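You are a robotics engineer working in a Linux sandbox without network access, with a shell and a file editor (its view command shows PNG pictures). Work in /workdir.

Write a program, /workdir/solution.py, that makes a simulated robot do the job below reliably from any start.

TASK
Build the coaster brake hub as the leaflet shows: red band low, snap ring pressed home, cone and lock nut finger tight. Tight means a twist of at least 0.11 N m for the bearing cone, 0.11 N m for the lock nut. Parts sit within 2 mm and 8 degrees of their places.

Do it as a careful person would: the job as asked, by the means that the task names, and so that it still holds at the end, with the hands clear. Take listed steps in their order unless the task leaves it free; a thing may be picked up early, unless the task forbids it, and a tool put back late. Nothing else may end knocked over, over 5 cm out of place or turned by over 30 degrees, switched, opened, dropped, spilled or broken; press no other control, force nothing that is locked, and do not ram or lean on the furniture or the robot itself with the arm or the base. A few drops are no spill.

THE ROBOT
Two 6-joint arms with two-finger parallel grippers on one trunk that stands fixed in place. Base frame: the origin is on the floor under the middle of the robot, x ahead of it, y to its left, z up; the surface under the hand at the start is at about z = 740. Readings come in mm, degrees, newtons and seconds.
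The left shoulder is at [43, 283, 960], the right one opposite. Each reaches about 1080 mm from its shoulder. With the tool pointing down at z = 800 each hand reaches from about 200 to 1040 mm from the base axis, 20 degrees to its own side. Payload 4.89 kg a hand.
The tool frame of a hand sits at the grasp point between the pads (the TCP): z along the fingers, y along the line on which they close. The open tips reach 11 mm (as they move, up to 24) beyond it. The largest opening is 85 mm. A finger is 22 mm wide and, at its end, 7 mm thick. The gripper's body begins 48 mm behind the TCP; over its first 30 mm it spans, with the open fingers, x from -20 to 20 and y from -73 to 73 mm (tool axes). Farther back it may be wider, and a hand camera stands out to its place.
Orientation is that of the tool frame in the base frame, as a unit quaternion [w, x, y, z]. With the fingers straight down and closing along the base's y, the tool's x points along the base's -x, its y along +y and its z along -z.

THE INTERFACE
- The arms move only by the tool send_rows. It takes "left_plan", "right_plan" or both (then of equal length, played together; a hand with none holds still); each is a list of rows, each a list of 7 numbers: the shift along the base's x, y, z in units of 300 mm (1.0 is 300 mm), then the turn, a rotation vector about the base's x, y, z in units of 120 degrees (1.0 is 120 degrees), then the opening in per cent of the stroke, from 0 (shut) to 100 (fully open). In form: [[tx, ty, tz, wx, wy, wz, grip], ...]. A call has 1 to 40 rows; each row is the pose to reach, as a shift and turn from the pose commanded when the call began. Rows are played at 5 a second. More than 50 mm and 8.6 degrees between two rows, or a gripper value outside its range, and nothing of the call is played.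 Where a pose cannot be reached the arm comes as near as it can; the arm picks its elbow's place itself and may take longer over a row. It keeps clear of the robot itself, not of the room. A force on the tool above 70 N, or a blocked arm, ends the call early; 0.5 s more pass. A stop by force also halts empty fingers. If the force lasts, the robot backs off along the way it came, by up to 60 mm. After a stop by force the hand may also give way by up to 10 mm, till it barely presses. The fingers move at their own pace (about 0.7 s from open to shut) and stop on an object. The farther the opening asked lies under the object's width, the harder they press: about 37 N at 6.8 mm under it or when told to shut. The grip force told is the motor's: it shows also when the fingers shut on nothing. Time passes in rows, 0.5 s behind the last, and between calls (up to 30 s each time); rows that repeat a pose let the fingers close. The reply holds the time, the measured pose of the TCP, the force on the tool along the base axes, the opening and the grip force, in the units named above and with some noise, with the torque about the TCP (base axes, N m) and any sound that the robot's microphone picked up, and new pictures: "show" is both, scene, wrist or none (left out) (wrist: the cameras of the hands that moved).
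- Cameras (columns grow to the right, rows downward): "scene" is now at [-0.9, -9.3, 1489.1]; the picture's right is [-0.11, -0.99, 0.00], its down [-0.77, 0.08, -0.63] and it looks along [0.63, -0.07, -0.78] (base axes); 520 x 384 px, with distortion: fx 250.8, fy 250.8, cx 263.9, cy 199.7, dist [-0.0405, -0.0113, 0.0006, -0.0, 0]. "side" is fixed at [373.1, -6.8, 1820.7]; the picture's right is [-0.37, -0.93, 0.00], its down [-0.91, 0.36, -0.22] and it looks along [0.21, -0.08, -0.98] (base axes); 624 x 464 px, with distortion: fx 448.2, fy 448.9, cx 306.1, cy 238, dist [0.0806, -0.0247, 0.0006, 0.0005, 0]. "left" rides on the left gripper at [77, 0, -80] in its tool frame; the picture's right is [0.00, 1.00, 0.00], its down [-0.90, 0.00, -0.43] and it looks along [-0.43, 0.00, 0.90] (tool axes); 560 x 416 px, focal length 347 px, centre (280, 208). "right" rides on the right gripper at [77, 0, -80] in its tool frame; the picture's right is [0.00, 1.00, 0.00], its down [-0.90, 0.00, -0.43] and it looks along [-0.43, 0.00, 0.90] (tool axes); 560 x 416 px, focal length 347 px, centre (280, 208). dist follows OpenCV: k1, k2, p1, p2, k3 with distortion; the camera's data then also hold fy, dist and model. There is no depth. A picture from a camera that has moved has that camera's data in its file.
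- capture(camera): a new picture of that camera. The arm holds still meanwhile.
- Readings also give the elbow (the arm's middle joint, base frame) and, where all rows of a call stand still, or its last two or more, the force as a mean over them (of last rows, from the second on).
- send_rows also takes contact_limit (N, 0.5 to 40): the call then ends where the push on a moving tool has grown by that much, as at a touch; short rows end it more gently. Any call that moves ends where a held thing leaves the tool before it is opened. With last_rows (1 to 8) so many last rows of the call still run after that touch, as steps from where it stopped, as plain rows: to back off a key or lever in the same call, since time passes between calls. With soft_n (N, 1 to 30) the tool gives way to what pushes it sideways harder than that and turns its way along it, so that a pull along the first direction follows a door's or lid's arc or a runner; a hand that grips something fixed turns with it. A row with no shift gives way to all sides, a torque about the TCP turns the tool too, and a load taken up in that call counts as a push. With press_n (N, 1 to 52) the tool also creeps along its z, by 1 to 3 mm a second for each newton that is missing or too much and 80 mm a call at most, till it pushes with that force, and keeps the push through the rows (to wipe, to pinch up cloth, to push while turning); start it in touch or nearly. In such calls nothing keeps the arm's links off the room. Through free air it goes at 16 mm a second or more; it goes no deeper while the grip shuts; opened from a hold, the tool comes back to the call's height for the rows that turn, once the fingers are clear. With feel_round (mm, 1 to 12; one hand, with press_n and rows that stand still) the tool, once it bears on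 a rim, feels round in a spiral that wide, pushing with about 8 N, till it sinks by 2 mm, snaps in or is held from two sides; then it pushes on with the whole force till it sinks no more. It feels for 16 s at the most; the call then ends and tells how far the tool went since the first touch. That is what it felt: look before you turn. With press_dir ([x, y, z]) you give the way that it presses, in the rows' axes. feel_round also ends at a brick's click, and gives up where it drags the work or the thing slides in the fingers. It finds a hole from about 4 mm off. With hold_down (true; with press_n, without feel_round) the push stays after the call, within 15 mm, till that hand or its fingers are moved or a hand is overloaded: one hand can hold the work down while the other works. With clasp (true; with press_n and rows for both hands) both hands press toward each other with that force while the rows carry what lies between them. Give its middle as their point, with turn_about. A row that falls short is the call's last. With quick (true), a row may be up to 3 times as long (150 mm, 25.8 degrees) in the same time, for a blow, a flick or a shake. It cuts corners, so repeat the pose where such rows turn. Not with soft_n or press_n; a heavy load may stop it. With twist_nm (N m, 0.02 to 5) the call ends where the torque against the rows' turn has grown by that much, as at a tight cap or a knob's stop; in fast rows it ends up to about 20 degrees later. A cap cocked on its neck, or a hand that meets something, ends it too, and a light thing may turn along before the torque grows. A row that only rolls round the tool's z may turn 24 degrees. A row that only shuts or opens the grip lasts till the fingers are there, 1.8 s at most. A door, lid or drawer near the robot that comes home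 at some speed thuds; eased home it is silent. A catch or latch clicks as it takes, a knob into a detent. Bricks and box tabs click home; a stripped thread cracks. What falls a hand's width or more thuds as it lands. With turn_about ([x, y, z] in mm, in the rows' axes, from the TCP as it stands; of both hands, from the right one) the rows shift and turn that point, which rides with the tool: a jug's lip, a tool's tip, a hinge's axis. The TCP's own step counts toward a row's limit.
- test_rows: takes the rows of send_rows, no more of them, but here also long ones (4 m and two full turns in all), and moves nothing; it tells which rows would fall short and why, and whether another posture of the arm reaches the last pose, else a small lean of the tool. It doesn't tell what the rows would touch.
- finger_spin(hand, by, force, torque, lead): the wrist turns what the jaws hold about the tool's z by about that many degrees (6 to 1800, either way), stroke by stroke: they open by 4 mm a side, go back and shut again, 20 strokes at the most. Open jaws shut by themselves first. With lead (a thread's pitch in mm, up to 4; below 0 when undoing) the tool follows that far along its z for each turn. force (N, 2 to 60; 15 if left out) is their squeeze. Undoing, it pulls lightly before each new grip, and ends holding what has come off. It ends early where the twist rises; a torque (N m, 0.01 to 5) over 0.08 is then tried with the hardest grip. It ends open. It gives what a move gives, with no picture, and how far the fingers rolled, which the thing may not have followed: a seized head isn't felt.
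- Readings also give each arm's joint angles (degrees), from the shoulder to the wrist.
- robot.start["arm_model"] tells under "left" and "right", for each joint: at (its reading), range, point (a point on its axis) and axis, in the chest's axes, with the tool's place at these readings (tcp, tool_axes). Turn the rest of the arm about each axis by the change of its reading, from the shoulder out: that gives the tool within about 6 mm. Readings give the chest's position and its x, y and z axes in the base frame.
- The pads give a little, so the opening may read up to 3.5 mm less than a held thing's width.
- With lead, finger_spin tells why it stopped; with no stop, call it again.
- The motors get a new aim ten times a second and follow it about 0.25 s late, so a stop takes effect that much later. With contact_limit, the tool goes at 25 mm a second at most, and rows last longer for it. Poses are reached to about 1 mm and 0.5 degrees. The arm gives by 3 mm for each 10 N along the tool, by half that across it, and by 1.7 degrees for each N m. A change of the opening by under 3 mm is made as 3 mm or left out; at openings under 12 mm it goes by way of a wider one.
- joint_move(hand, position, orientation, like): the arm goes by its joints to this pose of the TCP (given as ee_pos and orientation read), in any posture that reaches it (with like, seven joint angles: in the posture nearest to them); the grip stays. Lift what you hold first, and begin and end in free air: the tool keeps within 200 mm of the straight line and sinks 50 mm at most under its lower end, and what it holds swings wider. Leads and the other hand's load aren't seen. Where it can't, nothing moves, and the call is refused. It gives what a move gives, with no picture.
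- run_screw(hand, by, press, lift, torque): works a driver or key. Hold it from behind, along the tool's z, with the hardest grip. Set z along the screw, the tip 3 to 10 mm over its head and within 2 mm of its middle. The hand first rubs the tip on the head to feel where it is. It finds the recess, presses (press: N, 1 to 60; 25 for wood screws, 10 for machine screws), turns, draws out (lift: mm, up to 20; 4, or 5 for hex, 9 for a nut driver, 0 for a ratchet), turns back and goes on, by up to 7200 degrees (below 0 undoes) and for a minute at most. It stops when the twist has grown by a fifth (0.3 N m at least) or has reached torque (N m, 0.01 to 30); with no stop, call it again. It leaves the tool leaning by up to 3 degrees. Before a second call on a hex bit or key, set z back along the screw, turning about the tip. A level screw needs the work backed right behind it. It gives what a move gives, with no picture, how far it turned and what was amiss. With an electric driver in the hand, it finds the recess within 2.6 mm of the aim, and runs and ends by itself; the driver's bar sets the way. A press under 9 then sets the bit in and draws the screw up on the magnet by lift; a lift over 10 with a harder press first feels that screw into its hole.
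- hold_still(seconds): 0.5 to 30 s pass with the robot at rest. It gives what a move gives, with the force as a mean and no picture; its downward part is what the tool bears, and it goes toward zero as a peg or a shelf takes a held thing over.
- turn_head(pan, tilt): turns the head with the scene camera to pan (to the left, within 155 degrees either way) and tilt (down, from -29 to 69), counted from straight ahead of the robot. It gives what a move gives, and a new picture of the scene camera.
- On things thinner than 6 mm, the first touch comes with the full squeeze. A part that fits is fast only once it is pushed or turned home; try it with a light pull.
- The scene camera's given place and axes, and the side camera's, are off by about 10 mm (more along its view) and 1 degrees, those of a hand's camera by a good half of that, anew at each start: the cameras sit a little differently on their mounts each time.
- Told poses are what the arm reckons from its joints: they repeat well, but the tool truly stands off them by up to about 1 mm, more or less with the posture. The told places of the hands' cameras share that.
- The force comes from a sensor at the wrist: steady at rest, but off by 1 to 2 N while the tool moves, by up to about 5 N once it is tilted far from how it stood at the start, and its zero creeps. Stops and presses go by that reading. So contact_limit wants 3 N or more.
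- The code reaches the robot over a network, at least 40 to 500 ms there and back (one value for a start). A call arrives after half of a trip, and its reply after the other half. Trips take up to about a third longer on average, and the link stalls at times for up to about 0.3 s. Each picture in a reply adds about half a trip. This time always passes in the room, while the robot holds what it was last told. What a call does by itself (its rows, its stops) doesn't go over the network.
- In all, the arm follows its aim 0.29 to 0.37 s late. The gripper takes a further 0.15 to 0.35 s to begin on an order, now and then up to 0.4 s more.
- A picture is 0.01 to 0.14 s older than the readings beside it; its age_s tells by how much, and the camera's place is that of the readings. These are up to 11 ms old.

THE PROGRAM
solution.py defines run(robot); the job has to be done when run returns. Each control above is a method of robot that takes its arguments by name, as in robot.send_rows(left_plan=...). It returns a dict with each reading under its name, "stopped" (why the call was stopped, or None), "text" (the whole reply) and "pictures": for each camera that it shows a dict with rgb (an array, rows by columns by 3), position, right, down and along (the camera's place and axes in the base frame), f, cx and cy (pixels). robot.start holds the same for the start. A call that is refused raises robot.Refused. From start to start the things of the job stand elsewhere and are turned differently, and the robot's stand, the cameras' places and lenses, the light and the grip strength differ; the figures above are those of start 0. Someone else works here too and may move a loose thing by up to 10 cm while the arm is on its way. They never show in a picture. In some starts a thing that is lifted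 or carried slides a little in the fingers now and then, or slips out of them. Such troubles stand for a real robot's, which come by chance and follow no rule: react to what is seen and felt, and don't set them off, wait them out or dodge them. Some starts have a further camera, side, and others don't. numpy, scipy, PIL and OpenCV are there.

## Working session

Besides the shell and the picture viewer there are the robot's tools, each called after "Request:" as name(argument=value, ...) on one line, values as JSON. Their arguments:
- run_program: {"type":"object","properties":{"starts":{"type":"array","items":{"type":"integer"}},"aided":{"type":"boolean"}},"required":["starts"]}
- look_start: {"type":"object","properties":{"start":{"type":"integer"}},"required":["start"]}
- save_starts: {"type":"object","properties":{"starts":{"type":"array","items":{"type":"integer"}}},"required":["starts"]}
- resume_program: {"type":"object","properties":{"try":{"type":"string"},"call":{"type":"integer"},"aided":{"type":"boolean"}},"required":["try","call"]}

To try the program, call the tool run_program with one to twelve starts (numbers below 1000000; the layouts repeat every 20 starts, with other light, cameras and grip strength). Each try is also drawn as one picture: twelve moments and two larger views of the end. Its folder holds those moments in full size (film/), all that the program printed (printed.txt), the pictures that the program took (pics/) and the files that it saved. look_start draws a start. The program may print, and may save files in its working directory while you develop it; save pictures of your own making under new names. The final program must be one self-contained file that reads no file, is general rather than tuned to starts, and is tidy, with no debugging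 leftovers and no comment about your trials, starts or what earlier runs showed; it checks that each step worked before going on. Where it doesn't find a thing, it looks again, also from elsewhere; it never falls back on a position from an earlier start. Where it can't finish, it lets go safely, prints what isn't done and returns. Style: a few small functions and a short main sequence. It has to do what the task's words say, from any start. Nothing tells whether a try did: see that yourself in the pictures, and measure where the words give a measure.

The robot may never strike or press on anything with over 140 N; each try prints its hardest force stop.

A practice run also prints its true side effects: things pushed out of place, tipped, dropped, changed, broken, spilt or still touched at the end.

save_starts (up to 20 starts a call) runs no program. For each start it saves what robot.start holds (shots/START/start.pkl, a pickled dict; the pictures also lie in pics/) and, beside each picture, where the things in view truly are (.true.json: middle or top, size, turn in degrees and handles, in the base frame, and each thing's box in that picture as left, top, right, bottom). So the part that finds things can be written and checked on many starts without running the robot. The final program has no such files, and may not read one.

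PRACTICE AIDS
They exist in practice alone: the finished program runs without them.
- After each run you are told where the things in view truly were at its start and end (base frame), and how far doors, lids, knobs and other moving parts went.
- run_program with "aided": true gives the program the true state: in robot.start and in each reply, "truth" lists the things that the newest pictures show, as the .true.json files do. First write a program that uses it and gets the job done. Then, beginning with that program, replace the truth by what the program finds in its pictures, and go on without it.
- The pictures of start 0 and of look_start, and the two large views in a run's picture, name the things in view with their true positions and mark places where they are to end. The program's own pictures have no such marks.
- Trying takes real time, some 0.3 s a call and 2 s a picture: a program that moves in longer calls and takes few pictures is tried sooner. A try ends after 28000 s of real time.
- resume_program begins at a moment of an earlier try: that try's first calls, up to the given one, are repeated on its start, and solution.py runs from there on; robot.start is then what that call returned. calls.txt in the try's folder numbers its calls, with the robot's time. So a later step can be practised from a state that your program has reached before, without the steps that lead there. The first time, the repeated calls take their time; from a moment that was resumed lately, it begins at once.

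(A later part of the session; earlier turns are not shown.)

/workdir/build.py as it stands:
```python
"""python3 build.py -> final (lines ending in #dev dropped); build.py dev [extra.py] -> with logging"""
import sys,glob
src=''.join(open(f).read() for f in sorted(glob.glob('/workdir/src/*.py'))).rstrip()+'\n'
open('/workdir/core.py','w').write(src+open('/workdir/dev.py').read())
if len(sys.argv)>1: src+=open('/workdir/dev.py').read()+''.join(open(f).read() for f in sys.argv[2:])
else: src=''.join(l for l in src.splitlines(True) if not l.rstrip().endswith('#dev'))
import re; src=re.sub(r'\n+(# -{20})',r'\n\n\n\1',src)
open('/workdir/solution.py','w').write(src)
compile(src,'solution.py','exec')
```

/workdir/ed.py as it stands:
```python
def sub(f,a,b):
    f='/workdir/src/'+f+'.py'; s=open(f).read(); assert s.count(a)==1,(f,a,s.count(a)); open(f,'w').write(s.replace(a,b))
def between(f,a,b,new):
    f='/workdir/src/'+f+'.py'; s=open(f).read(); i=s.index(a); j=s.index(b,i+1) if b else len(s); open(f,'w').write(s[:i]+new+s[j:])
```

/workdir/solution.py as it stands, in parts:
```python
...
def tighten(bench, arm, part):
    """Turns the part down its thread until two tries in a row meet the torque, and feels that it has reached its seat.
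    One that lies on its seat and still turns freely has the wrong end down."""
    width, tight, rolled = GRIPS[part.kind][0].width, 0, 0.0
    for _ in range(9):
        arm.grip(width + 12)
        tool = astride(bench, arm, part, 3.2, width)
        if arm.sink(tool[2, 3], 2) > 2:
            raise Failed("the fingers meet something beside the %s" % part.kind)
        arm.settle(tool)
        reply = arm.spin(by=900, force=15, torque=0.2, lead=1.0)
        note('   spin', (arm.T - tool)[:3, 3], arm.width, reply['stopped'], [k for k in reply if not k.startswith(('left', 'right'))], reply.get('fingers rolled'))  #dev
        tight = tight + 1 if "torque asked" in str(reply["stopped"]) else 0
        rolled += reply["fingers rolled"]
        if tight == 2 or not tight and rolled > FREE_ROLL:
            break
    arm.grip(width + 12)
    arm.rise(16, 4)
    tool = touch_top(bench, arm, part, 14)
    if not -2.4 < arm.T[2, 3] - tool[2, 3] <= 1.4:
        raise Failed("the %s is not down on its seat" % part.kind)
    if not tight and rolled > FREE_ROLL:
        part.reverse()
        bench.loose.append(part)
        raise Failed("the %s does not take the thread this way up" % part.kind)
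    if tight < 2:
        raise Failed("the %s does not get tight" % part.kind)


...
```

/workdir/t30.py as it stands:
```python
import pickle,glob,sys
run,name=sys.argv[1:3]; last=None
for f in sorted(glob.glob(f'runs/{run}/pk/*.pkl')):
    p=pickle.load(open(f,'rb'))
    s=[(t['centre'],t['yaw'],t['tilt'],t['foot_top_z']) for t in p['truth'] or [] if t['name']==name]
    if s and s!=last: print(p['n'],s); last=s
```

View /workdir/runs/068_start96/film.png

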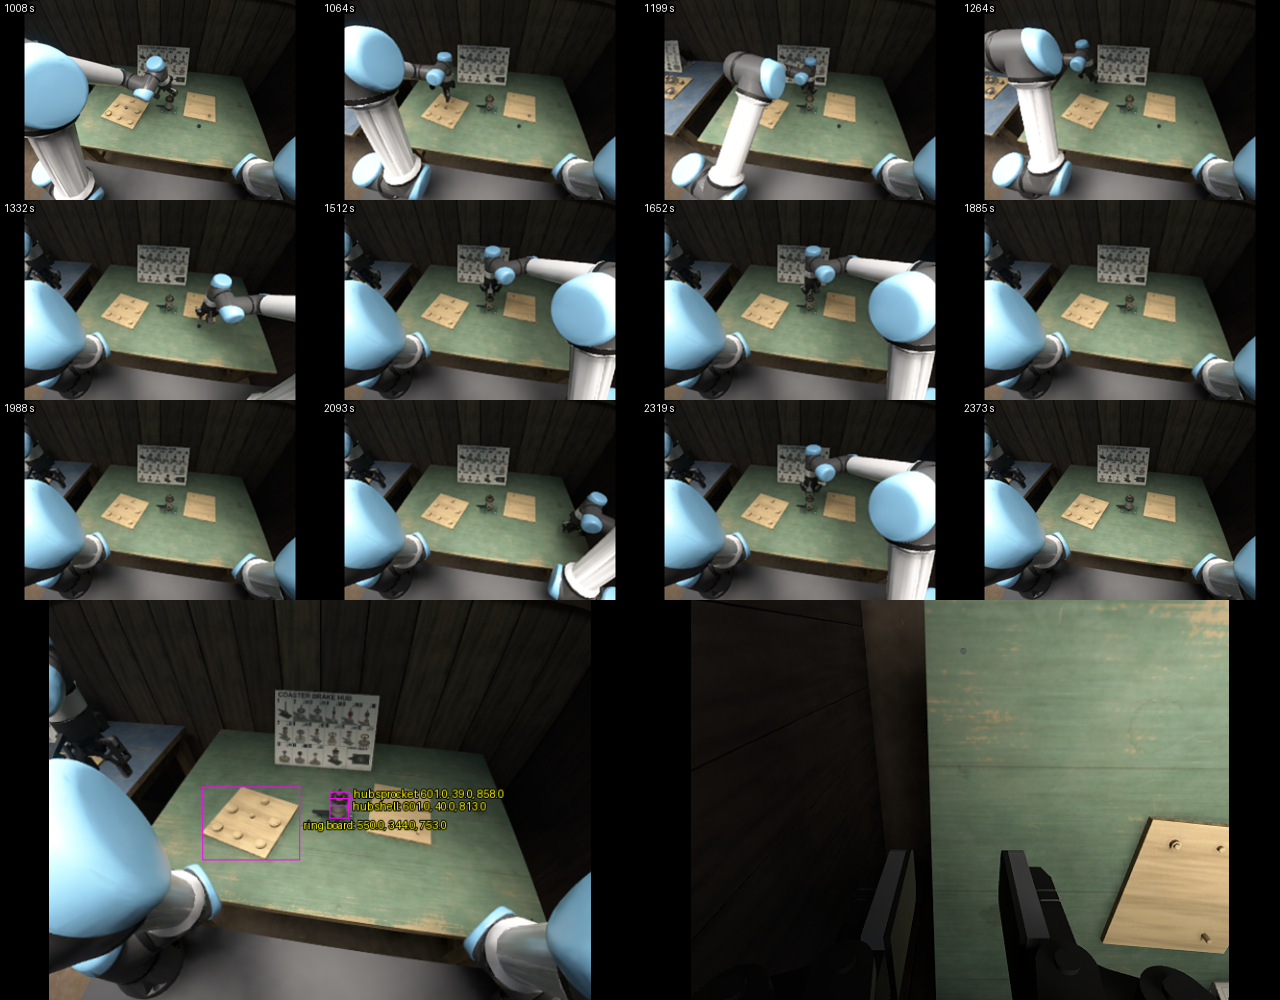

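```bash
cd /workdir && cat crop.py | head -30; ls runs/068_start96/pk | tr '\n' ' '; python3 t30.py 068_start96 'snap ring' | tail -8;  python3 t30.py 067_start96 'snap ring' | tail -12
```

```text
"""python3 crop.py RUN x,y,z FROM TO [halfwidth mm] -> v/m.png crops of hand pictures around a point"""
import sys,glob,json,cv2,numpy as np
run=sys.argv[1]; P=np.array([*map(float,sys.argv[2].split(','))]); a,b=int(sys.argv[3]),int(sys.argv[4]); hw=float(sys.argv[5]) if len(sys.argv)>5 else 45
C=[]
for f in sorted(glob.glob(f'runs/{run}/pics/*.json'),key=lambda f:int(f.split('/')[-1].split('_')[0])):
    n=int(f.split('/')[-1].split('_')[0])
    if not a<=n<=b or not ('left' in f or 'right' in f): continue
    j=json.load(open(f)); e=np.array(j['position']); R=np.array([j['right'],j['down'],j['along']])
    p=R@(P-e)
    if p[2]<50: continue
    u=p[:2]/p[2]*j['f']+[j['cx'],j['cy']]
    if not(0<u[0]<560 and 0<u[1]<416): continue
    im=cv2.imread(f[:-4]+'png'); s=p[2]/j['f']*100/hw
    c=cv2.warpAffine(im,np.array([[s,0,100-u[0]*s],[0,s,100-u[1]*s]]),(200,200),flags=cv2.INTER_CUBIC)
    c=np.uint8(255*(c/255.)**0.75); cv2.putText(c,'%s %d'%(f.split('/')[-1][:-5],p[2]),(2,12),0,0.4,(0,255,255),1); C.append(c)
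print(len(C)); C=C[:28]
while len(C)%7: C.append(np.zeros((200,200,3),np.uint8))
cv2.imwrite('v/m.png',np.vstack([np.hstack(C[i:i+7]) for i in range(0,len(C),7)]))
0679.pkl 0681.pkl 0684.pkl 0691.pkl 0743.pkl 0745.pkl 0747.pkl 0749.pkl 0751.pkl 0753.pkl 0755.pkl 0757.pkl 0759.pkl 0761.pkl 0765.pkl 0767.pkl 0769.pkl 0771.pkl 0773.pkl 0775.pkl 0777.pkl 0779.pkl 0781.pkl 0783.pkl 0787.pkl 0789.pkl 0791.pkl 0795.pkl 0802.pkl 0811.pkl 0813.pkl 0815.pkl 0817.pkl 0820.pkl 0823.pkl 0830.pkl 0838.pkl 0841.pkl 0844.pkl 0852.pkl 691 [([739.0, 54.0, 742.0], -53.0, 180, [740.0, 743.0])]
487 [([492.0, 449.0, 764.0], -104.0, 0, [762.0, 765.0])]
500 [([747.0, 42.0, 786.0], -60.0, 118, [767.0, 806.0])]
508 [([740.0, 56.0, 742.0], -60.0, 180, [740.0, 743.0])]
691 [([601.0, 40.0, 861.0], -74.0, 180, [860.0, 863.0])]
```

```bash
cd /workdir && python3 crop.py 068_start96 739,54,742 676 900 50 && cp v/m.png v/a.png && python3 crop.py 068_start96 600,40,862 735 795 40 && python3 -c "
import cv2,numpy as np
a=cv2.imread('v/a.png')[:400];b=cv2.imread('v/m.png')[-400:];cv2.imwrite('v/m.png',np.vstack([a,b]))"; head -5 runs/068_start96/calls.txt; sed -n 553,566p runs/068_start96/calls.txt | cut -c1-200; echo; sed -n 553,566p runs/067_start96/calls.txt | cut -c1-200
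```

```text
18
1
1 3.8 s send_rows
2 5.5 s send_rows
3 5.7 s capture
4 8.4 s send_rows
5 8.6 s capture
553 1183.0 s capture
554 1187.4 s send_rows
555 1190.7 s send_rows
556 1190.8 s capture
557 1192.3 s send_rows
558 1194.6 s send_rows
559 1196.7 s send_rows
560 1199.0 s send_rows
561 1202.0 s send_rows
562 1205.4 s send_rows
563 1205.7 s capture
564 1207.6 s send_rows
565 1210.4 s send_rows
566 1211.6 s send_rows

553 1183.0 s capture
554 1187.4 s send_rows
555 1190.6 s send_rows
556 1190.8 s capture
557 1192.3 s send_rows
558 1194.6 s send_rows
559 1196.7 s send_rows
560 1199.0 s send_rows
561 1201.9 s send_rows
562 1205.4 s send_rows
563 1205.6 s capture
564 1207.6 s send_rows
565 1210.4 s send_rows
566 1211.6 s send_rows
```

View /workdir/v/m.png

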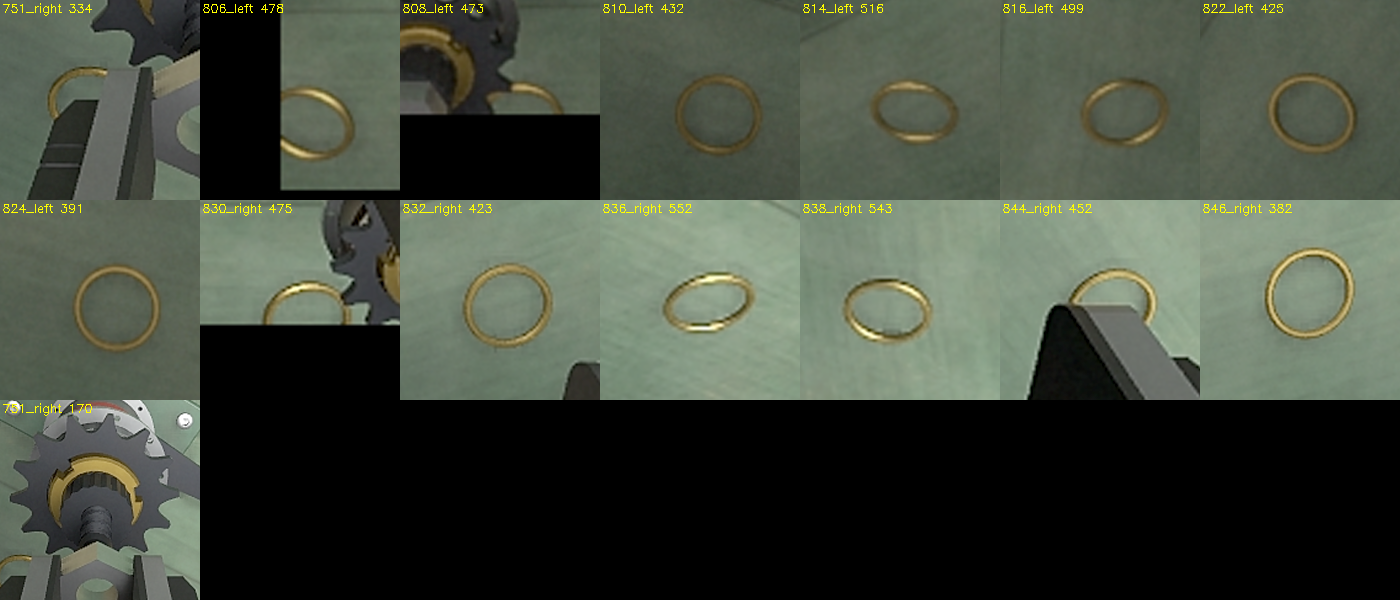

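```bash
cd /workdir && python3 - <<'EOF'
from ed import *
sub('h_job', "reply['stopped'], [k for k in reply if not k.startswith(('left', 'right'))], reply.get('fingers rolled'))", "reply['stopped'], reply.get('fingers rolled'))")
EOF
python3 build.py && python3 lint.py; cp solution.py final_069.py; rm -rf src_069; cp -r src src_069; md5sum solution.py; wc solution.py; grep -n "#dev\|note(\|truth\|open(" solution.py | head
```

```text
undefined set()
attrs never read set()
1868 lines; longest [129, 129, 130, 130, 130] over 140: 0 over 130: 0 over 120: 62
['def shifts_into_open(part, bodies):', '    for shift in shifts_into_open(part, bodies):']
f85411c960c1ae2e9fa0ea48f9283404  solution.py
 1867 12617 96148 solution.py
1137:def shifts_into_open(part, bodies):
1162:    for shift in shifts_into_open(part, bodies):
```

Request:
run_program(starts=[134,135,136,137,138,139,140,141])

```text
start 134: the program ran to its end; ended at 1602 s after 620 calls; force stops 0; side effects: none; picture: runs/069_start134/film.png
truly, at the start (base frame, mm): large dust cover middle [538.0, 215.0, 764.0], turned -117.0 degrees; large ball ring middle [579.0, 295.0, 765.0], turned -117.0 degrees; clutch spring middle [815.0, -3.0, 747.0], turned 79.0 degrees; brake shoe middle [589.0, -135.0, 753.0], turned -24.0 degrees; brake shoe middle [578.0, -263.0, 765.0], turned -102.0 degrees; clutch cone middle [886.0, -168.0, 752.0], turned 102.0 degrees; hub shell middle [733.0, -439.0, 787.0], turned -114.0 degrees; large ball ring middle [728.0, 213.0, 765.0], turned -117.0 degrees; driver middle [816.0, -103.0, 760.0], turned 118.0 degrees; small dust cover middle [698.0, 329.0, 763.0], turned -117.0 degrees; hub sprocket middle [622.0, 171.0, 765.0], turned -117.0 degrees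; small ball ring middle [659.0, 254.0, 764.0], turned -117.0 degrees; snap ring middle [618.0, 370.0, 764.0], turned -117.0 degrees; bearing cone middle [779.0, -239.0, 757.0], turned -92.0 degrees; lock nut middle [571.0, -382.0, 762.0], turned -97.0 degrees; ring board middle [651.0, 255.0, 753.0], turned -117.0 degrees
truly, at the end (base frame, mm): large dust cover middle [650.0, -60.0, 776.0], turned -30.0 degrees; large ball ring middle [651.0, -60.0, 781.0], turned -134.0 degrees; clutch spring middle [651.0, -61.0, 803.0], turned 171.0 degrees; brake shoe middle [641.0, -60.0, 798.0], turned 89.0 degrees; brake shoe middle [660.0, -59.0, 798.0], turned -82.0 degrees; clutch cone middle [650.0, -60.0, 819.0], turned 104.0 degrees; hub shell middle [651.0, -60.0, 813.0], turned -83.0 degrees; large ball ring middle [650.0, -60.0, 847.0], turned -134.0 degrees; driver middle [651.0, -60.0, 844.0], turned 121.0 degrees; small dust cover middle [651.0, -60.0, 855.0], turned -118.0 degrees; hub sprocket middle [651.0, -60.0, 858.0], turned -120.0 degrees; small ball ring middle [651.0, -60.0, 863.0], turned -164.0 degrees; snap ring middle [651.0, -60.0, 861.0], turned -120.0 degrees; bearing cone middle [650.0, -60.0, 872.0], turned -73.0 degrees; lock nut middle [650.0, -60.0, 882.0], turned -75.0 degrees
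The hub is built.

start 135: the program ran to its end; ended at 1535 s after 611 calls; force stops 0; side effects: none; picture: runs/069_start135/film.png
truly, at the start (base frame, mm): large dust cover middle [586.0, 120.0, 764.0], turned -80.0 degrees; large ball ring middle [569.0, 208.0, 765.0], turned -80.0 degrees; clutch spring middle [656.0, -382.0, 747.0], turned 35.0 degrees; brake shoe middle [939.0, 57.0, 753.0], turned 55.0 degrees; brake shoe middle [659.0, -173.0, 765.0], turned -137.0 degrees; clutch cone middle [605.0, -249.0, 752.0], turned 122.0 degrees; hub shell middle [731.0, -372.0, 775.0], turned -160.0 degrees; large ball ring middle [738.0, 234.0, 765.0], turned -80.0 degrees; driver middle [906.0, -88.0, 760.0], turned -15.0 degrees; small dust cover middle [643.0, 308.0, 763.0], turned -80.0 degrees; hub sprocket middle [679.0, 137.0, 765.0], turned -80.0 degrees; small ball ring middle [658.0, 225.0, 764.0], turned -80.0 degrees; snap ring middle [554.0, 292.0, 764.0], turned -80.0 degrees; bearing cone middle [879.0, 46.0, 745.0], turned -129.0 degrees; lock nut middle [675.0, -290.0, 762.0], turned -90.0 degrees; ring board middle [651.0, 221.0, 753.0], turned -80.0 degrees
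truly, at the end (base frame, mm): large dust cover middle [701.0, -10.0, 776.0], turned 12.0 degrees; large ball ring middle [700.0, -10.0, 781.0], turned -60.0 degrees; clutch spring middle [700.0, -11.0, 803.0], turned 111.0 degrees; brake shoe middle [690.0, -9.0, 798.0], turned 84.0 degrees; brake shoe middle [709.0, -10.0, 798.0], turned -88.0 degrees; clutch cone middle [700.0, -10.0, 819.0], turned 92.0 degrees; hub shell middle [700.0, -10.0, 813.0], turned -141.0 degrees; large ball ring middle [700.0, -10.0, 847.0], turned -105.0 degrees; driver middle [700.0, -10.0, 844.0], turned 126.0 degrees; small dust cover middle [700.0, -10.0, 855.0], turned -117.0 degrees; hub sprocket middle [700.0, -10.0, 858.0], turned -114.0 degrees; small ball ring middle [700.0, -10.0, 863.0], turned -62.0 degrees; snap ring middle [700.0, -10.0, 861.0], turned -120.0 degrees; bearing cone middle [700.0, -10.0, 872.0], turned -144.0 degrees; lock nut middle [700.0, -10.0, 882.0], turned -75.0 degrees
The hub is built.

start 136: the program ran to its end; ended at 1729 s after 656 calls; force stops 0; side effects: none; picture: runs/069_start136/film.png
truly, at the start (base frame, mm): large dust cover middle [449.0, 279.0, 764.0], turned -104.0 degrees; large ball ring middle [471.0, 366.0, 765.0], turned -104.0 degrees; clutch spring middle [830.0, -275.0, 747.0], turned 9.0 degrees; brake shoe middle [518.0, 95.0, 753.0], turned -61.0 degrees; brake shoe middle [825.0, -133.0, 747.0], turned -77.0 degrees; clutch cone middle [610.0, 0.0, 758.0], turned -152.0 degrees; hub shell middle [786.0, 25.0, 775.0], turned 61.0 degrees; large ball ring middle [634.0, 320.0, 765.0], turned -104.0 degrees; driver middle [633.0, -259.0, 772.0], turned -147.0 degrees; small dust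 cover middle [579.0, 427.0, 763.0], turned -104.0 degrees; hub sprocket middle [541.0, 256.0, 765.0], turned -104.0 degrees; small ball ring middle [558.0, 344.0, 764.0], turned -104.0 degrees; snap ring middle [492.0, 449.0, 764.0], turned -104.0 degrees; bearing cone middle [491.0, -173.0, 745.0], turned 180.0 degrees; lock nut middle [574.0, -243.0, 762.0], turned -96.0 degrees; ring board middle [550.0, 344.0, 753.0], turned -104.0 degrees
truly, at the end (base frame, mm): large dust cover middle [600.0, 39.0, 776.0], turned -149.0 degrees; large ball ring middle [600.0, 39.0, 781.0], turned -179.0 degrees; brake shoe middle [609.0, 39.0, 798.0], turned -92.0 degrees; brake shoe middle [591.0, 40.0, 798.0], turned 87.0 degrees; clutch cone middle [600.0, 39.0, 819.0], turned -118.0 degrees; hub shell middle [600.0, 39.0, 813.0], turned 47.0 degrees; large ball ring middle [600.0, 40.0, 847.0], turned -134.0 degrees; driver middle [600.0, 39.0, 844.0], turned -111.0 degrees; small dust cover middle [600.0, 39.0, 855.0], turned 154.0 degrees; hub sprocket middle [601.0, 40.0, 858.0], turned -110.0 degrees; small ball ring middle [600.0, 39.0, 863.0], turned -165.0 degrees; snap ring middle [600.0, 39.0, 861.0], turned -164.0 degrees; bearing cone middle [600.0, 40.0, 872.0], turned -164.0 degrees; lock nut middle [600.0, 40.0, 882.0], turned -121.0 degrees; ring board middle [550.0, 344.0, 753.0], turned -104.0 degrees
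The hub is built.

start 137: the program ran to its end; ended at 1439 s after 589 calls; force stops 0; side effects: none; picture: runs/069_start137/film.png
truly, at the start (base frame, mm): large dust cover middle [625.0, 125.0, 764.0], turned -103.0 degrees; large ball ring middle [645.0, 212.0, 765.0], turned -103.0 degrees; clutch spring middle [722.0, -192.0, 747.0], turned 102.0 degrees; brake shoe middle [683.0, -8.0, 753.0], turned -93.0 degrees; brake shoe middle [641.0, -465.0, 753.0], turned 95.0 degrees; clutch cone middle [638.0, -99.0, 752.0], turned -86.0 degrees; hub shell middle [910.0, -264.0, 776.0], turned -8.0 degrees; large ball ring middle [810.0, 170.0, 765.0], turned -103.0 degrees; driver middle [737.0, -459.0, 760.0], turned 56.0 degrees; small dust cover middle [752.0, 276.0, 763.0], turned -103.0 degrees; hub sprocket middle [718.0, 104.0, 765.0], turned -103.0 degrees; small ball ring middle [733.0, 193.0, 764.0], turned -103.0 degrees; snap ring middle [664.0, 295.0, 764.0], turned -103.0 degrees; bearing cone middle [556.0, -191.0, 745.0], turned 166.0 degrees; lock nut middle [675.0, -390.0, 762.0], turned -90.0 degrees; hub parts board middle [762.0, -325.0, 754.0], turned -90.0 degrees
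truly, at the end (base frame, mm): large dust cover middle [700.0, -110.0, 776.0], turned -15.0 degrees; large ball ring middle [700.0, -110.0, 781.0], turned -92.0 degrees; clutch spring middle [700.0, -110.0, 803.0], turned 176.0 degrees; brake shoe middle [709.0, -111.0, 798.0], turned -91.0 degrees; brake shoe middle [691.0, -110.0, 798.0], turned 88.0 degrees; clutch cone middle [700.0, -111.0, 819.0], turned -101.0 degrees; hub shell middle [701.0, -111.0, 813.0], turned 9.0 degrees; large ball ring middle [700.0, -110.0, 847.0], turned -121.0 degrees; driver middle [701.0, -111.0, 844.0], turned 93.0 degrees; small dust cover middle [701.0, -111.0, 855.0], turned -117.0 degrees; hub sprocket middle [701.0, -111.0, 858.0], turned -147.0 degrees; small ball ring middle [700.0, -111.0, 863.0], turned 150.0 degrees; snap ring middle [701.0, -111.0, 861.0], turned -164.0 degrees; bearing cone middle [700.0, -110.0, 872.0], turned 167.0 degrees; lock nut middle [700.0, -110.0, 882.0], turned -74.0 degrees
The hub is built.

start 138: the program ran to its end; ended at 1614 s after 670 calls; force stops 0; side effects: none; picture: runs/069_start138/film.png
truly, at the start (base frame, mm): large dust cover middle [498.0, 109.0, 764.0], turned -106.0 degrees; large ball ring middle [523.0, 195.0, 765.0], turned -106.0 degrees; clutch spring middle [840.0, -262.0, 759.0], turned -131.0 degrees; brake shoe middle [809.0, -365.0, 765.0], turned 56.0 degrees; brake shoe middle [668.0, -221.0, 765.0], turned 133.0 degrees; clutch cone middle [774.0, -22.0, 752.0], turned 57.0 degrees; hub shell middle [539.0, -187.0, 775.0], turned -8.0 degrees; large ball ring middle [685.0, 145.0, 765.0], turned -106.0 degrees; driver middle [824.0, -95.0, 760.0], turned 156.0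 degrees; small dust cover middle [632.0, 253.0, 763.0], turned -106.0 degrees; hub sprocket middle [590.0, 83.0, 765.0], turned -106.0 degrees; small ball ring middle [609.0, 171.0, 764.0], turned -106.0 degrees; snap ring middle [545.0, 277.0, 764.0], turned -106.0 degrees; bearing cone middle [676.0, -27.0, 751.0], turned 2.0 degrees; lock nut middle [662.0, -316.0, 762.0], turned -95.0 degrees; ring board middle [601.0, 171.0, 753.0], turned -106.0 degrees
truly, at the end (base frame, mm): large dust cover middle [649.0, -60.0, 776.0], turned -16.0 degrees; large ball ring middle [649.0, -60.0, 781.0], turned -119.0 degrees; clutch spring middle [650.0, -61.0, 803.0], turned -57.0 degrees; brake shoe middle [659.0, -60.0, 798.0], turned -90.0 degrees; brake shoe middle [641.0, -60.0, 798.0], turned 88.0 degrees; clutch cone middle [650.0, -61.0, 819.0], turned 56.0 degrees; hub shell middle [650.0, -61.0, 813.0], turned -6.0 degrees; large ball ring middle [650.0, -61.0, 847.0], turned -120.0 degrees; driver middle [649.0, -61.0, 844.0], turned 160.0 degrees; small dust cover middle [650.0, -61.0, 855.0], turned -116.0 degrees; hub sprocket middle [649.0, -60.0, 858.0], turned -79.0 degrees; small ball ring middle [649.0, -61.0, 863.0], turned -119.0 degrees; snap ring middle [649.0, -61.0, 861.0], turned -163.0 degrees; bearing cone middle [650.0, -60.0, 872.0], turned 3.0 degrees; lock nut middle [650.0, -60.0, 882.0], turned -76.0 degrees
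Trouble: the brake shoe is no longer where it was.
The hub is built.

start 139: the program ran to its end; ended at 2793 s after 1225 calls; force stops 0; side effects: none; picture: runs/069_start139/film.png
truly, at the start (base frame, mm): large dust cover middle [511.0, 100.0, 764.0], turned -87.0 degrees; large ball ring middle [507.0, 190.0, 765.0], turned -87.0 degrees; clutch spring middle [801.0, -9.0, 747.0], turned 136.0 degrees; brake shoe middle [540.0, -415.0, 765.0], turned -88.0 degrees; brake shoe middle [549.0, -163.0, 747.0], turned 179.0 degrees; clutch cone middle [698.0, -56.0, 752.0], turned 148.0 degrees; hub shell middle [339.0, -322.0, 769.0], turned -78.0 degrees; large ball ring middle [677.0, 193.0, 765.0], turned -87.0 degrees; driver middle [829.0, -85.0, 760.0], turned -21.0 degrees; small dust cover middle [593.0, 279.0, 763.0], turned -87.0 degrees; hub sprocket middle [606.0, 104.0, 765.0], turned -87.0 degrees; small ball ring middle [597.0, 194.0, 764.0], turned -87.0 degrees; snap ring middle [503.0, 274.0, 764.0], turned -87.0 degrees; bearing cone middle [727.0, -183.0, 745.0], turned 100.0 degrees; lock nut middle [500.0, -445.0, 762.0], turned -75.0 degrees; hub parts board middle [568.0, -359.0, 754.0], turned -75.0 degrees
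truly, at the end (base frame, mm): large dust cover middle [600.0, -110.0, 776.0], turned -170.0 degrees; large ball ring middle [599.0, -110.0, 781.0], turned -134.0 degrees; clutch spring middle [600.0, -111.0, 803.0], turned -132.0 degrees; brake shoe middle [610.0, -111.0, 798.0], turned -92.0 degrees; brake shoe middle [591.0, -110.0, 798.0], turned 89.0 degrees; clutch cone middle [600.0, -110.0, 819.0], turned 162.0 degrees; hub shell middle [600.0, -111.0, 813.0], turned 153.0 degrees; large ball ring middle [600.0, -111.0, 847.0], turned -105.0 degrees; driver middle [600.0, -111.0, 844.0], turned -25.0 degrees; small dust cover middle [600.0, -110.0, 855.0], turned -118.0 degrees; hub sprocket middle [601.0, -111.0, 858.0], turned -144.0 degrees; small ball ring middle [600.0, -111.0, 863.0], turned -149.0 degrees; snap ring middle [600.0, -111.0, 861.0], turned -124.0 degrees; bearing cone middle [600.0, -110.0, 872.0], turned 101.0 degrees; lock nut middle [600.0, -110.0, 882.0], turned -15.0 degrees; hub parts board middle [568.0, -359.0, 754.0], turned -75.0 degrees
Trouble: the large dust cover does not go down.
Trouble: the right arm was stopped: stopped in row 18 (right hand): the held thing left the tool; the commanded pose is now the measured one.
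Trouble: the clutch spring is no longer where it was.
Trouble: the right arm was stopped: stopped in row 14 (right hand): the held thing left the tool; the commanded pose is now the measured one.
Trouble: the red band is not low.
Trouble: the right arm was stopped: stopped in row 4 (right hand): the held thing left the tool; the commanded pose is now the measured one.
The hub is built.

start 140: the program ran to its end; ended at 1846 s after 795 calls; force stops 0; side effects: none; picture: runs/069_start140/film.png
truly, at the start (base frame, mm): large dust cover middle [503.0, 59.0, 764.0], turned -88.0 degrees; large ball ring middle [499.0, 149.0, 765.0], turned -88.0 degrees; clutch spring middle [462.0, -23.0, 747.0], turned 69.0 degrees; brake shoe middle [674.0, -195.0, 753.0], turned 10.0 degrees; brake shoe middle [780.0, -304.0, 753.0], turned 52.0 degrees; clutch cone middle [755.0, -73.0, 752.0], turned -117.0 degrees; hub shell middle [734.0, -491.0, 775.0], turned -154.0 degrees; large ball ring middle [669.0, 151.0, 765.0], turned -88.0 degrees; driver middle [596.0, -217.0, 760.0], turned -105.0 degrees; small dust cover middle [586.0, 238.0, 763.0], turned -88.0 degrees; hub sprocket middle [598.0, 63.0, 765.0], turned -88.0 degrees; small ball ring middle [589.0, 153.0, 764.0], turned -88.0 degrees; snap ring middle [496.0, 234.0, 764.0], turned -88.0 degrees; bearing cone middle [745.0, -370.0, 745.0], turned -168.0 degrees; lock nut middle [494.0, -512.0, 762.0], turned -83.0 degrees; ring board middle [582.0, 150.0, 753.0], turned -88.0 degrees
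truly, at the end (base frame, mm): large dust cover middle [550.0, -160.0, 776.0], turned -164.0 degrees; large ball ring middle [551.0, -160.0, 781.0], turned -121.0 degrees; clutch spring middle [551.0, -160.0, 803.0], turned 41.0 degrees; brake shoe middle [560.0, -160.0, 798.0], turned -92.0 degrees; brake shoe middle [540.0, -160.0, 798.0], turned 90.0 degrees; clutch cone middle [550.0, -160.0, 819.0], turned -72.0 degrees; hub shell middle [551.0, -160.0, 813.0], turned -121.0 degrees; large ball ring middle [550.0, -160.0, 847.0], turned -118.0 degrees; driver middle [549.0, -160.0, 844.0], turned -63.0 degrees; small dust cover middle [549.0, -160.0, 855.0], turned -173.0 degrees; hub sprocket middle [549.0, -160.0, 858.0], turned -64.0 degrees; small ball ring middle [550.0, -160.0, 863.0], turned -135.0 degrees; snap ring middle [549.0, -160.0, 861.0], turned -119.0 degrees; bearing cone middle [550.0, -160.0, 872.0], turned -153.0 degrees; lock nut middle [550.0, -160.0, 882.0], turned -15.0 degrees; hub parts board middle [573.0, -437.0, 754.0], turned -83.0 degrees
Trouble: the clutch spring is no longer where it was.
The hub is built.

start 141: the program ran to its end; ended at 2107 s after 844 calls; force stops 0; side effects: none; picture: runs/069_start141/film.png
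truly, at the start (base frame, mm): large dust cover middle [546.0, 148.0, 764.0], turned -74.0 degrees; large ball ring middle [522.0, 234.0, 765.0], turned -74.0 degrees; clutch spring middle [744.0, -403.0, 747.0], turned -145.0 degrees; brake shoe middle [713.0, -446.0, 753.0], turned 63.0 degrees; brake shoe middle [876.0, -127.0, 753.0], turned 98.0 degrees; clutch cone middle [619.0, -103.0, 758.0], turned 143.0 degrees; hub shell middle [608.0, -404.0, 775.0], turned -106.0 degrees; large ball ring middle [686.0, 276.0, 765.0], turned -74.0 degrees; driver middle [684.0, 33.0, 756.0], turned 95.0 degrees; small dust cover middle [585.0, 341.0, 763.0], turned -74.0 degrees; hub sprocket middle [638.0, 174.0, 765.0], turned -74.0 degrees; small ball ring middle [608.0, 259.0, 764.0], turned -74.0 degrees; snap ring middle [498.0, 316.0, 764.0], turned -74.0 degrees; bearing cone middle [772.0, -58.0, 745.0], turned -69.0 degrees; lock nut middle [664.0, -328.0, 762.0], turned -88.0 degrees; ring board middle [602.0, 255.0, 753.0], turned -74.0 degrees
truly, at the end (base frame, mm): large dust cover middle [650.0, -60.0, 776.0], turned 16.0 degrees; large ball ring middle [650.0, -61.0, 781.0], turned -75.0 degrees; clutch spring middle [650.0, -60.0, 803.0], turned -113.0 degrees; brake shoe middle [660.0, -60.0, 798.0], turned -91.0 degrees; brake shoe middle [641.0, -60.0, 798.0], turned 92.0 degrees; clutch cone middle [650.0, -60.0, 819.0], turned -115.0 degrees; hub shell middle [651.0, -60.0, 813.0], turned -75.0 degrees; large ball ring middle [650.0, -60.0, 847.0], turned -104.0 degrees; driver middle [651.0, -61.0, 844.0], turned -42.0 degrees; small dust cover middle [650.0, -61.0, 855.0], turned -117.0 degrees; hub sprocket middle [651.0, -61.0, 858.0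], turned -42.0 degrees; small ball ring middle [651.0, -61.0, 863.0], turned -90.0 degrees; snap ring middle [651.0, -61.0, 861.0], turned -120.0 degrees; bearing cone middle [650.0, -60.0, 872.0], turned -83.0 degrees; lock nut middle [650.0, -60.0, 882.0], turned -75.0 degrees
Trouble: the left arm was stopped: stopped in row 10 (left hand): the held thing left the tool; the commanded pose is now the measured one.
Trouble: the right arm was stopped: stopped in row 1 (right hand): the held thing left the tool; the commanded pose is now the measured one.
Trouble: the right arm was stopped: stopped in row 10 (right hand): the held thing left the tool; the commanded pose is now the measured one.
The hub is built.
```

```bash
cd /workdir && cat ver.py; python3 ver.py 069_start134:650,-60 069_start135:700,-10 069_start136:600,40 069_start137:700,-110 && cp v/m.png v/a.png && python3 ver.py 069_start138:650,-60 069_start139:600,-110 069_start140:550,-160 069_start141:650,-60 && cp v/m.png v/b.png
```

```text
"""python3 ver.py RUN:x,y ... -> v/m.png: per run one row of close-ups of the axle, taken after parts were put on"""
import sys,glob,json,cv2,numpy as np
rows=[]
for a in sys.argv[1:]:
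    run,xy=a.split(':'); x,y=map(float,xy.split(','))
    C=[]
    for f in sorted(glob.glob(f'runs/{run}/pics/*.json')):
        if not ('left' in f or 'right' in f): continue
        j=json.load(open(f)); e=np.array(j['position']); R=np.array([j['right'],j['down'],j['along']])
        p=R@(np.array([x,y,818.])-e)
        if p[2]<90 or p[2]>240: continue
        u=p[:2]/p[2]*j['f']+[j['cx'],j['cy']]
        if abs(u[0]-280)>50 or not 60<u[1]<300 or R[2,2]<-0.93: continue
        im=cv2.imread(f[:-4]+'png'); s=p[2]/j['f']*0.85
        c=cv2.warpAffine(im,np.array([[s*1.5,0,60-u[0]*s*1.5],[0,s*1.5,80-u[1]*s*1.5]]),(120,160))
        c=np.uint8(255*(c/255.)**0.7); cv2.putText(c,f.split('/')[-1][:3],(2,12),0,0.4,(0,255,255),1); C.append(c)
    C=C[6:]
    C=[C[int(k)] for k in np.linspace(0,len(C)-1,12)]
    r=np.hstack(C); cv2.putText(r,run,(2,155),0,0.4,(255,255,255),1); rows.append(r)
cv2.imwrite('v/m.png',np.vstack(rows))
```

View /workdir/v/a.png

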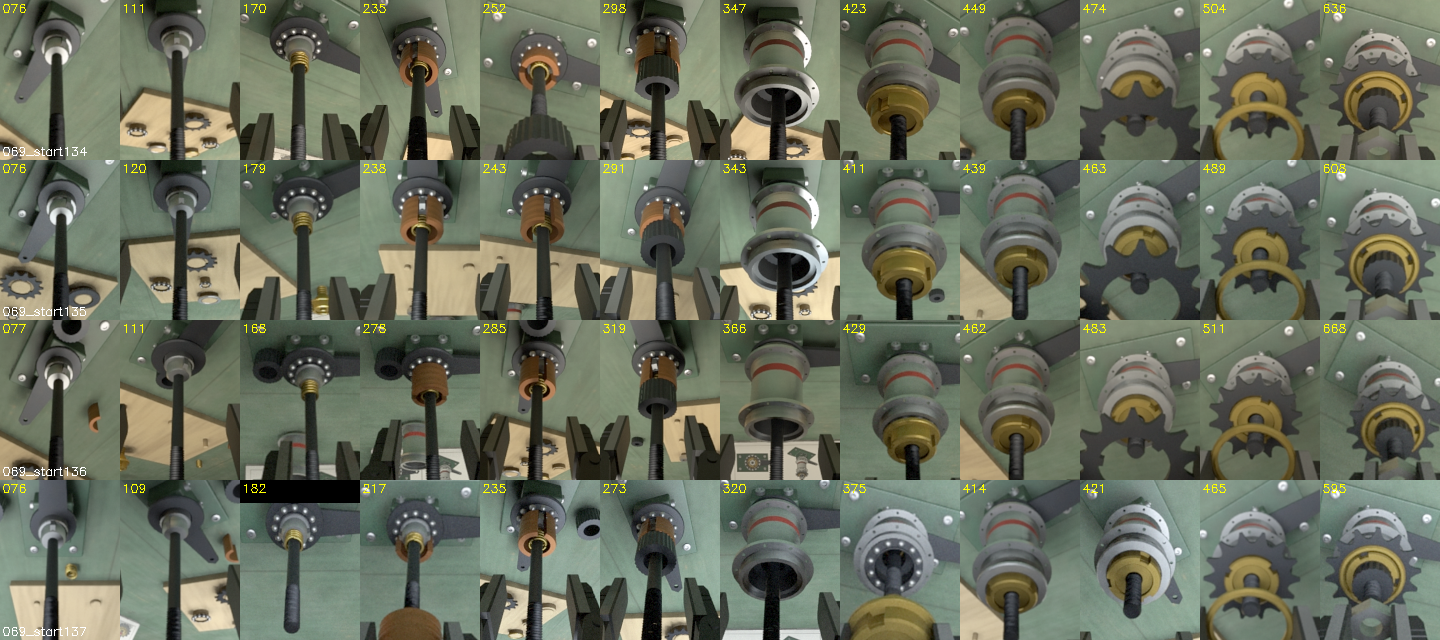

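View /workdir/v/b.png

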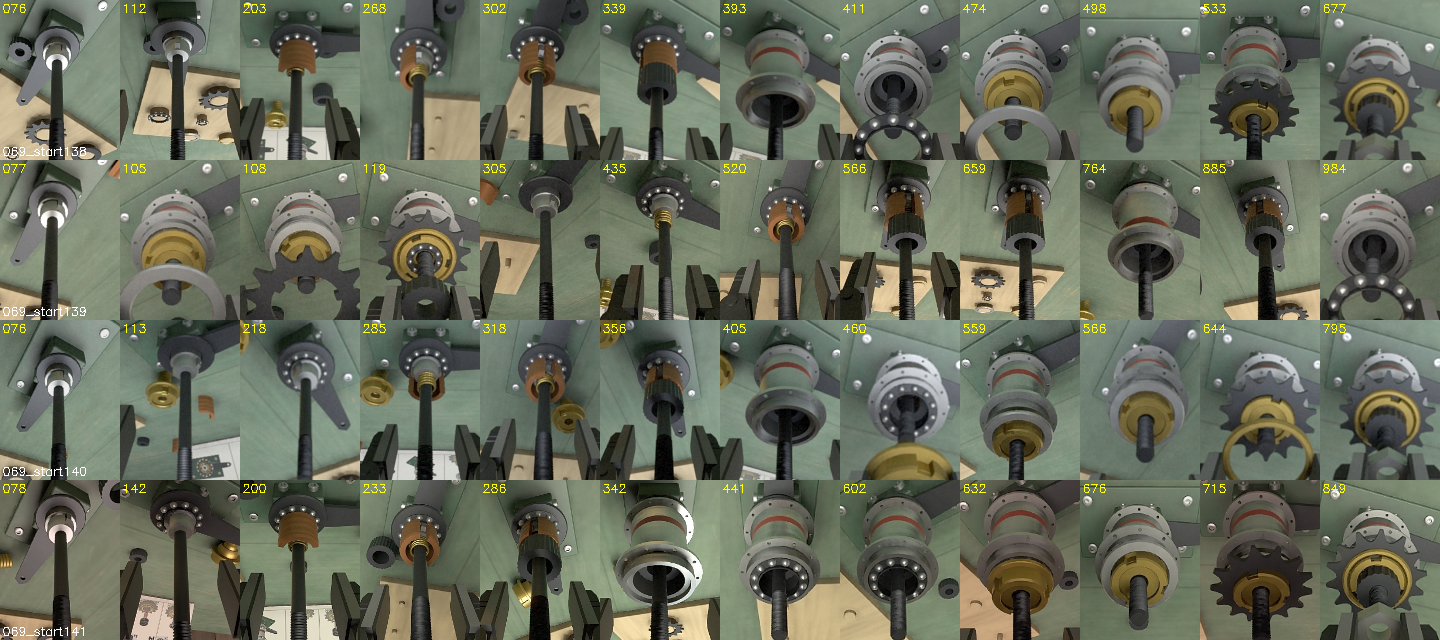

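```bash
cd /workdir && python3 crop.py 069_start139 600,-110,815 930 1080 60; cp v/m.png v/a.png; python3 crop.py 069_start139 339,-322,769 0 740 60; cp v/m.png v/b.png; cat runs/069_start139/printed.txt; ls runs/069_start139/pics | grep png | awk -F_ '$1>640 && $1<1000' | sort -n | tr '\n' ' '
```

```text
14
21
Trouble: the large dust cover does not go down.
Trouble: the right arm was stopped: stopped in row 18 (right hand): the held thing left the tool; the commanded pose is now the measured one.
Trouble: the clutch spring is no longer where it was.
Trouble: the right arm was stopped: stopped in row 14 (right hand): the held thing left the tool; the commanded pose is now the measured one.
Trouble: the red band is not low.
Trouble: the right arm was stopped: stopped in row 4 (right hand): the held thing left the tool; the commanded pose is now the measured one.
The hub is built.
642_right.png 644_right.png 646_right.png 648_right.png 650_right.png 652_right.png 654_right.png 657_right.png 659_right.png 675_right.png 677_right.png 679_right.png 681_right.png 683_right.png 685_right.png 689_right.png 696_right.png 707_right.png 709_right.png 716_left.png 718_left.png 720_left.png 722_left.png 725_left.png 727_left.png 729_left.png 731_left.png 733_left.png 735_left.png 740_right.png 742_right.png 744_right.png 746_right.png 748_right.png 750_right.png 752_right.png 754_right.png 756_right.png 758_right.png 760_right.png 762_right.png 764_right.png 768_right.png 775_right.png 782_right.png 784_right.png 786_right.png 790_left.png 797_left.png 808_right.png 811_right.png 813_right.png 816_right.png 831_left.png 835_left.png 837_left.png 839_left.png 841_left.png 844_left.png 847_left.png 849_left.png 851_left.png 853_left.png 858_right.png 860_right.png 862_right.png 864_right.png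 866_right.png 868_right.png 870_right.png 872_right.png 874_right.png 876_right.png 878_right.png 880_right.png 882_right.png 885_right.png 889_right.png 908_right.png 910_right.png 912_right.png 915_right.png 922_right.png 930_right.png 933_right.png 937_right.png 940_right.png 947_right.png 963_right.png 965_right.png 969_left.png 971_left.png 975_left.png 984_left.png 
```

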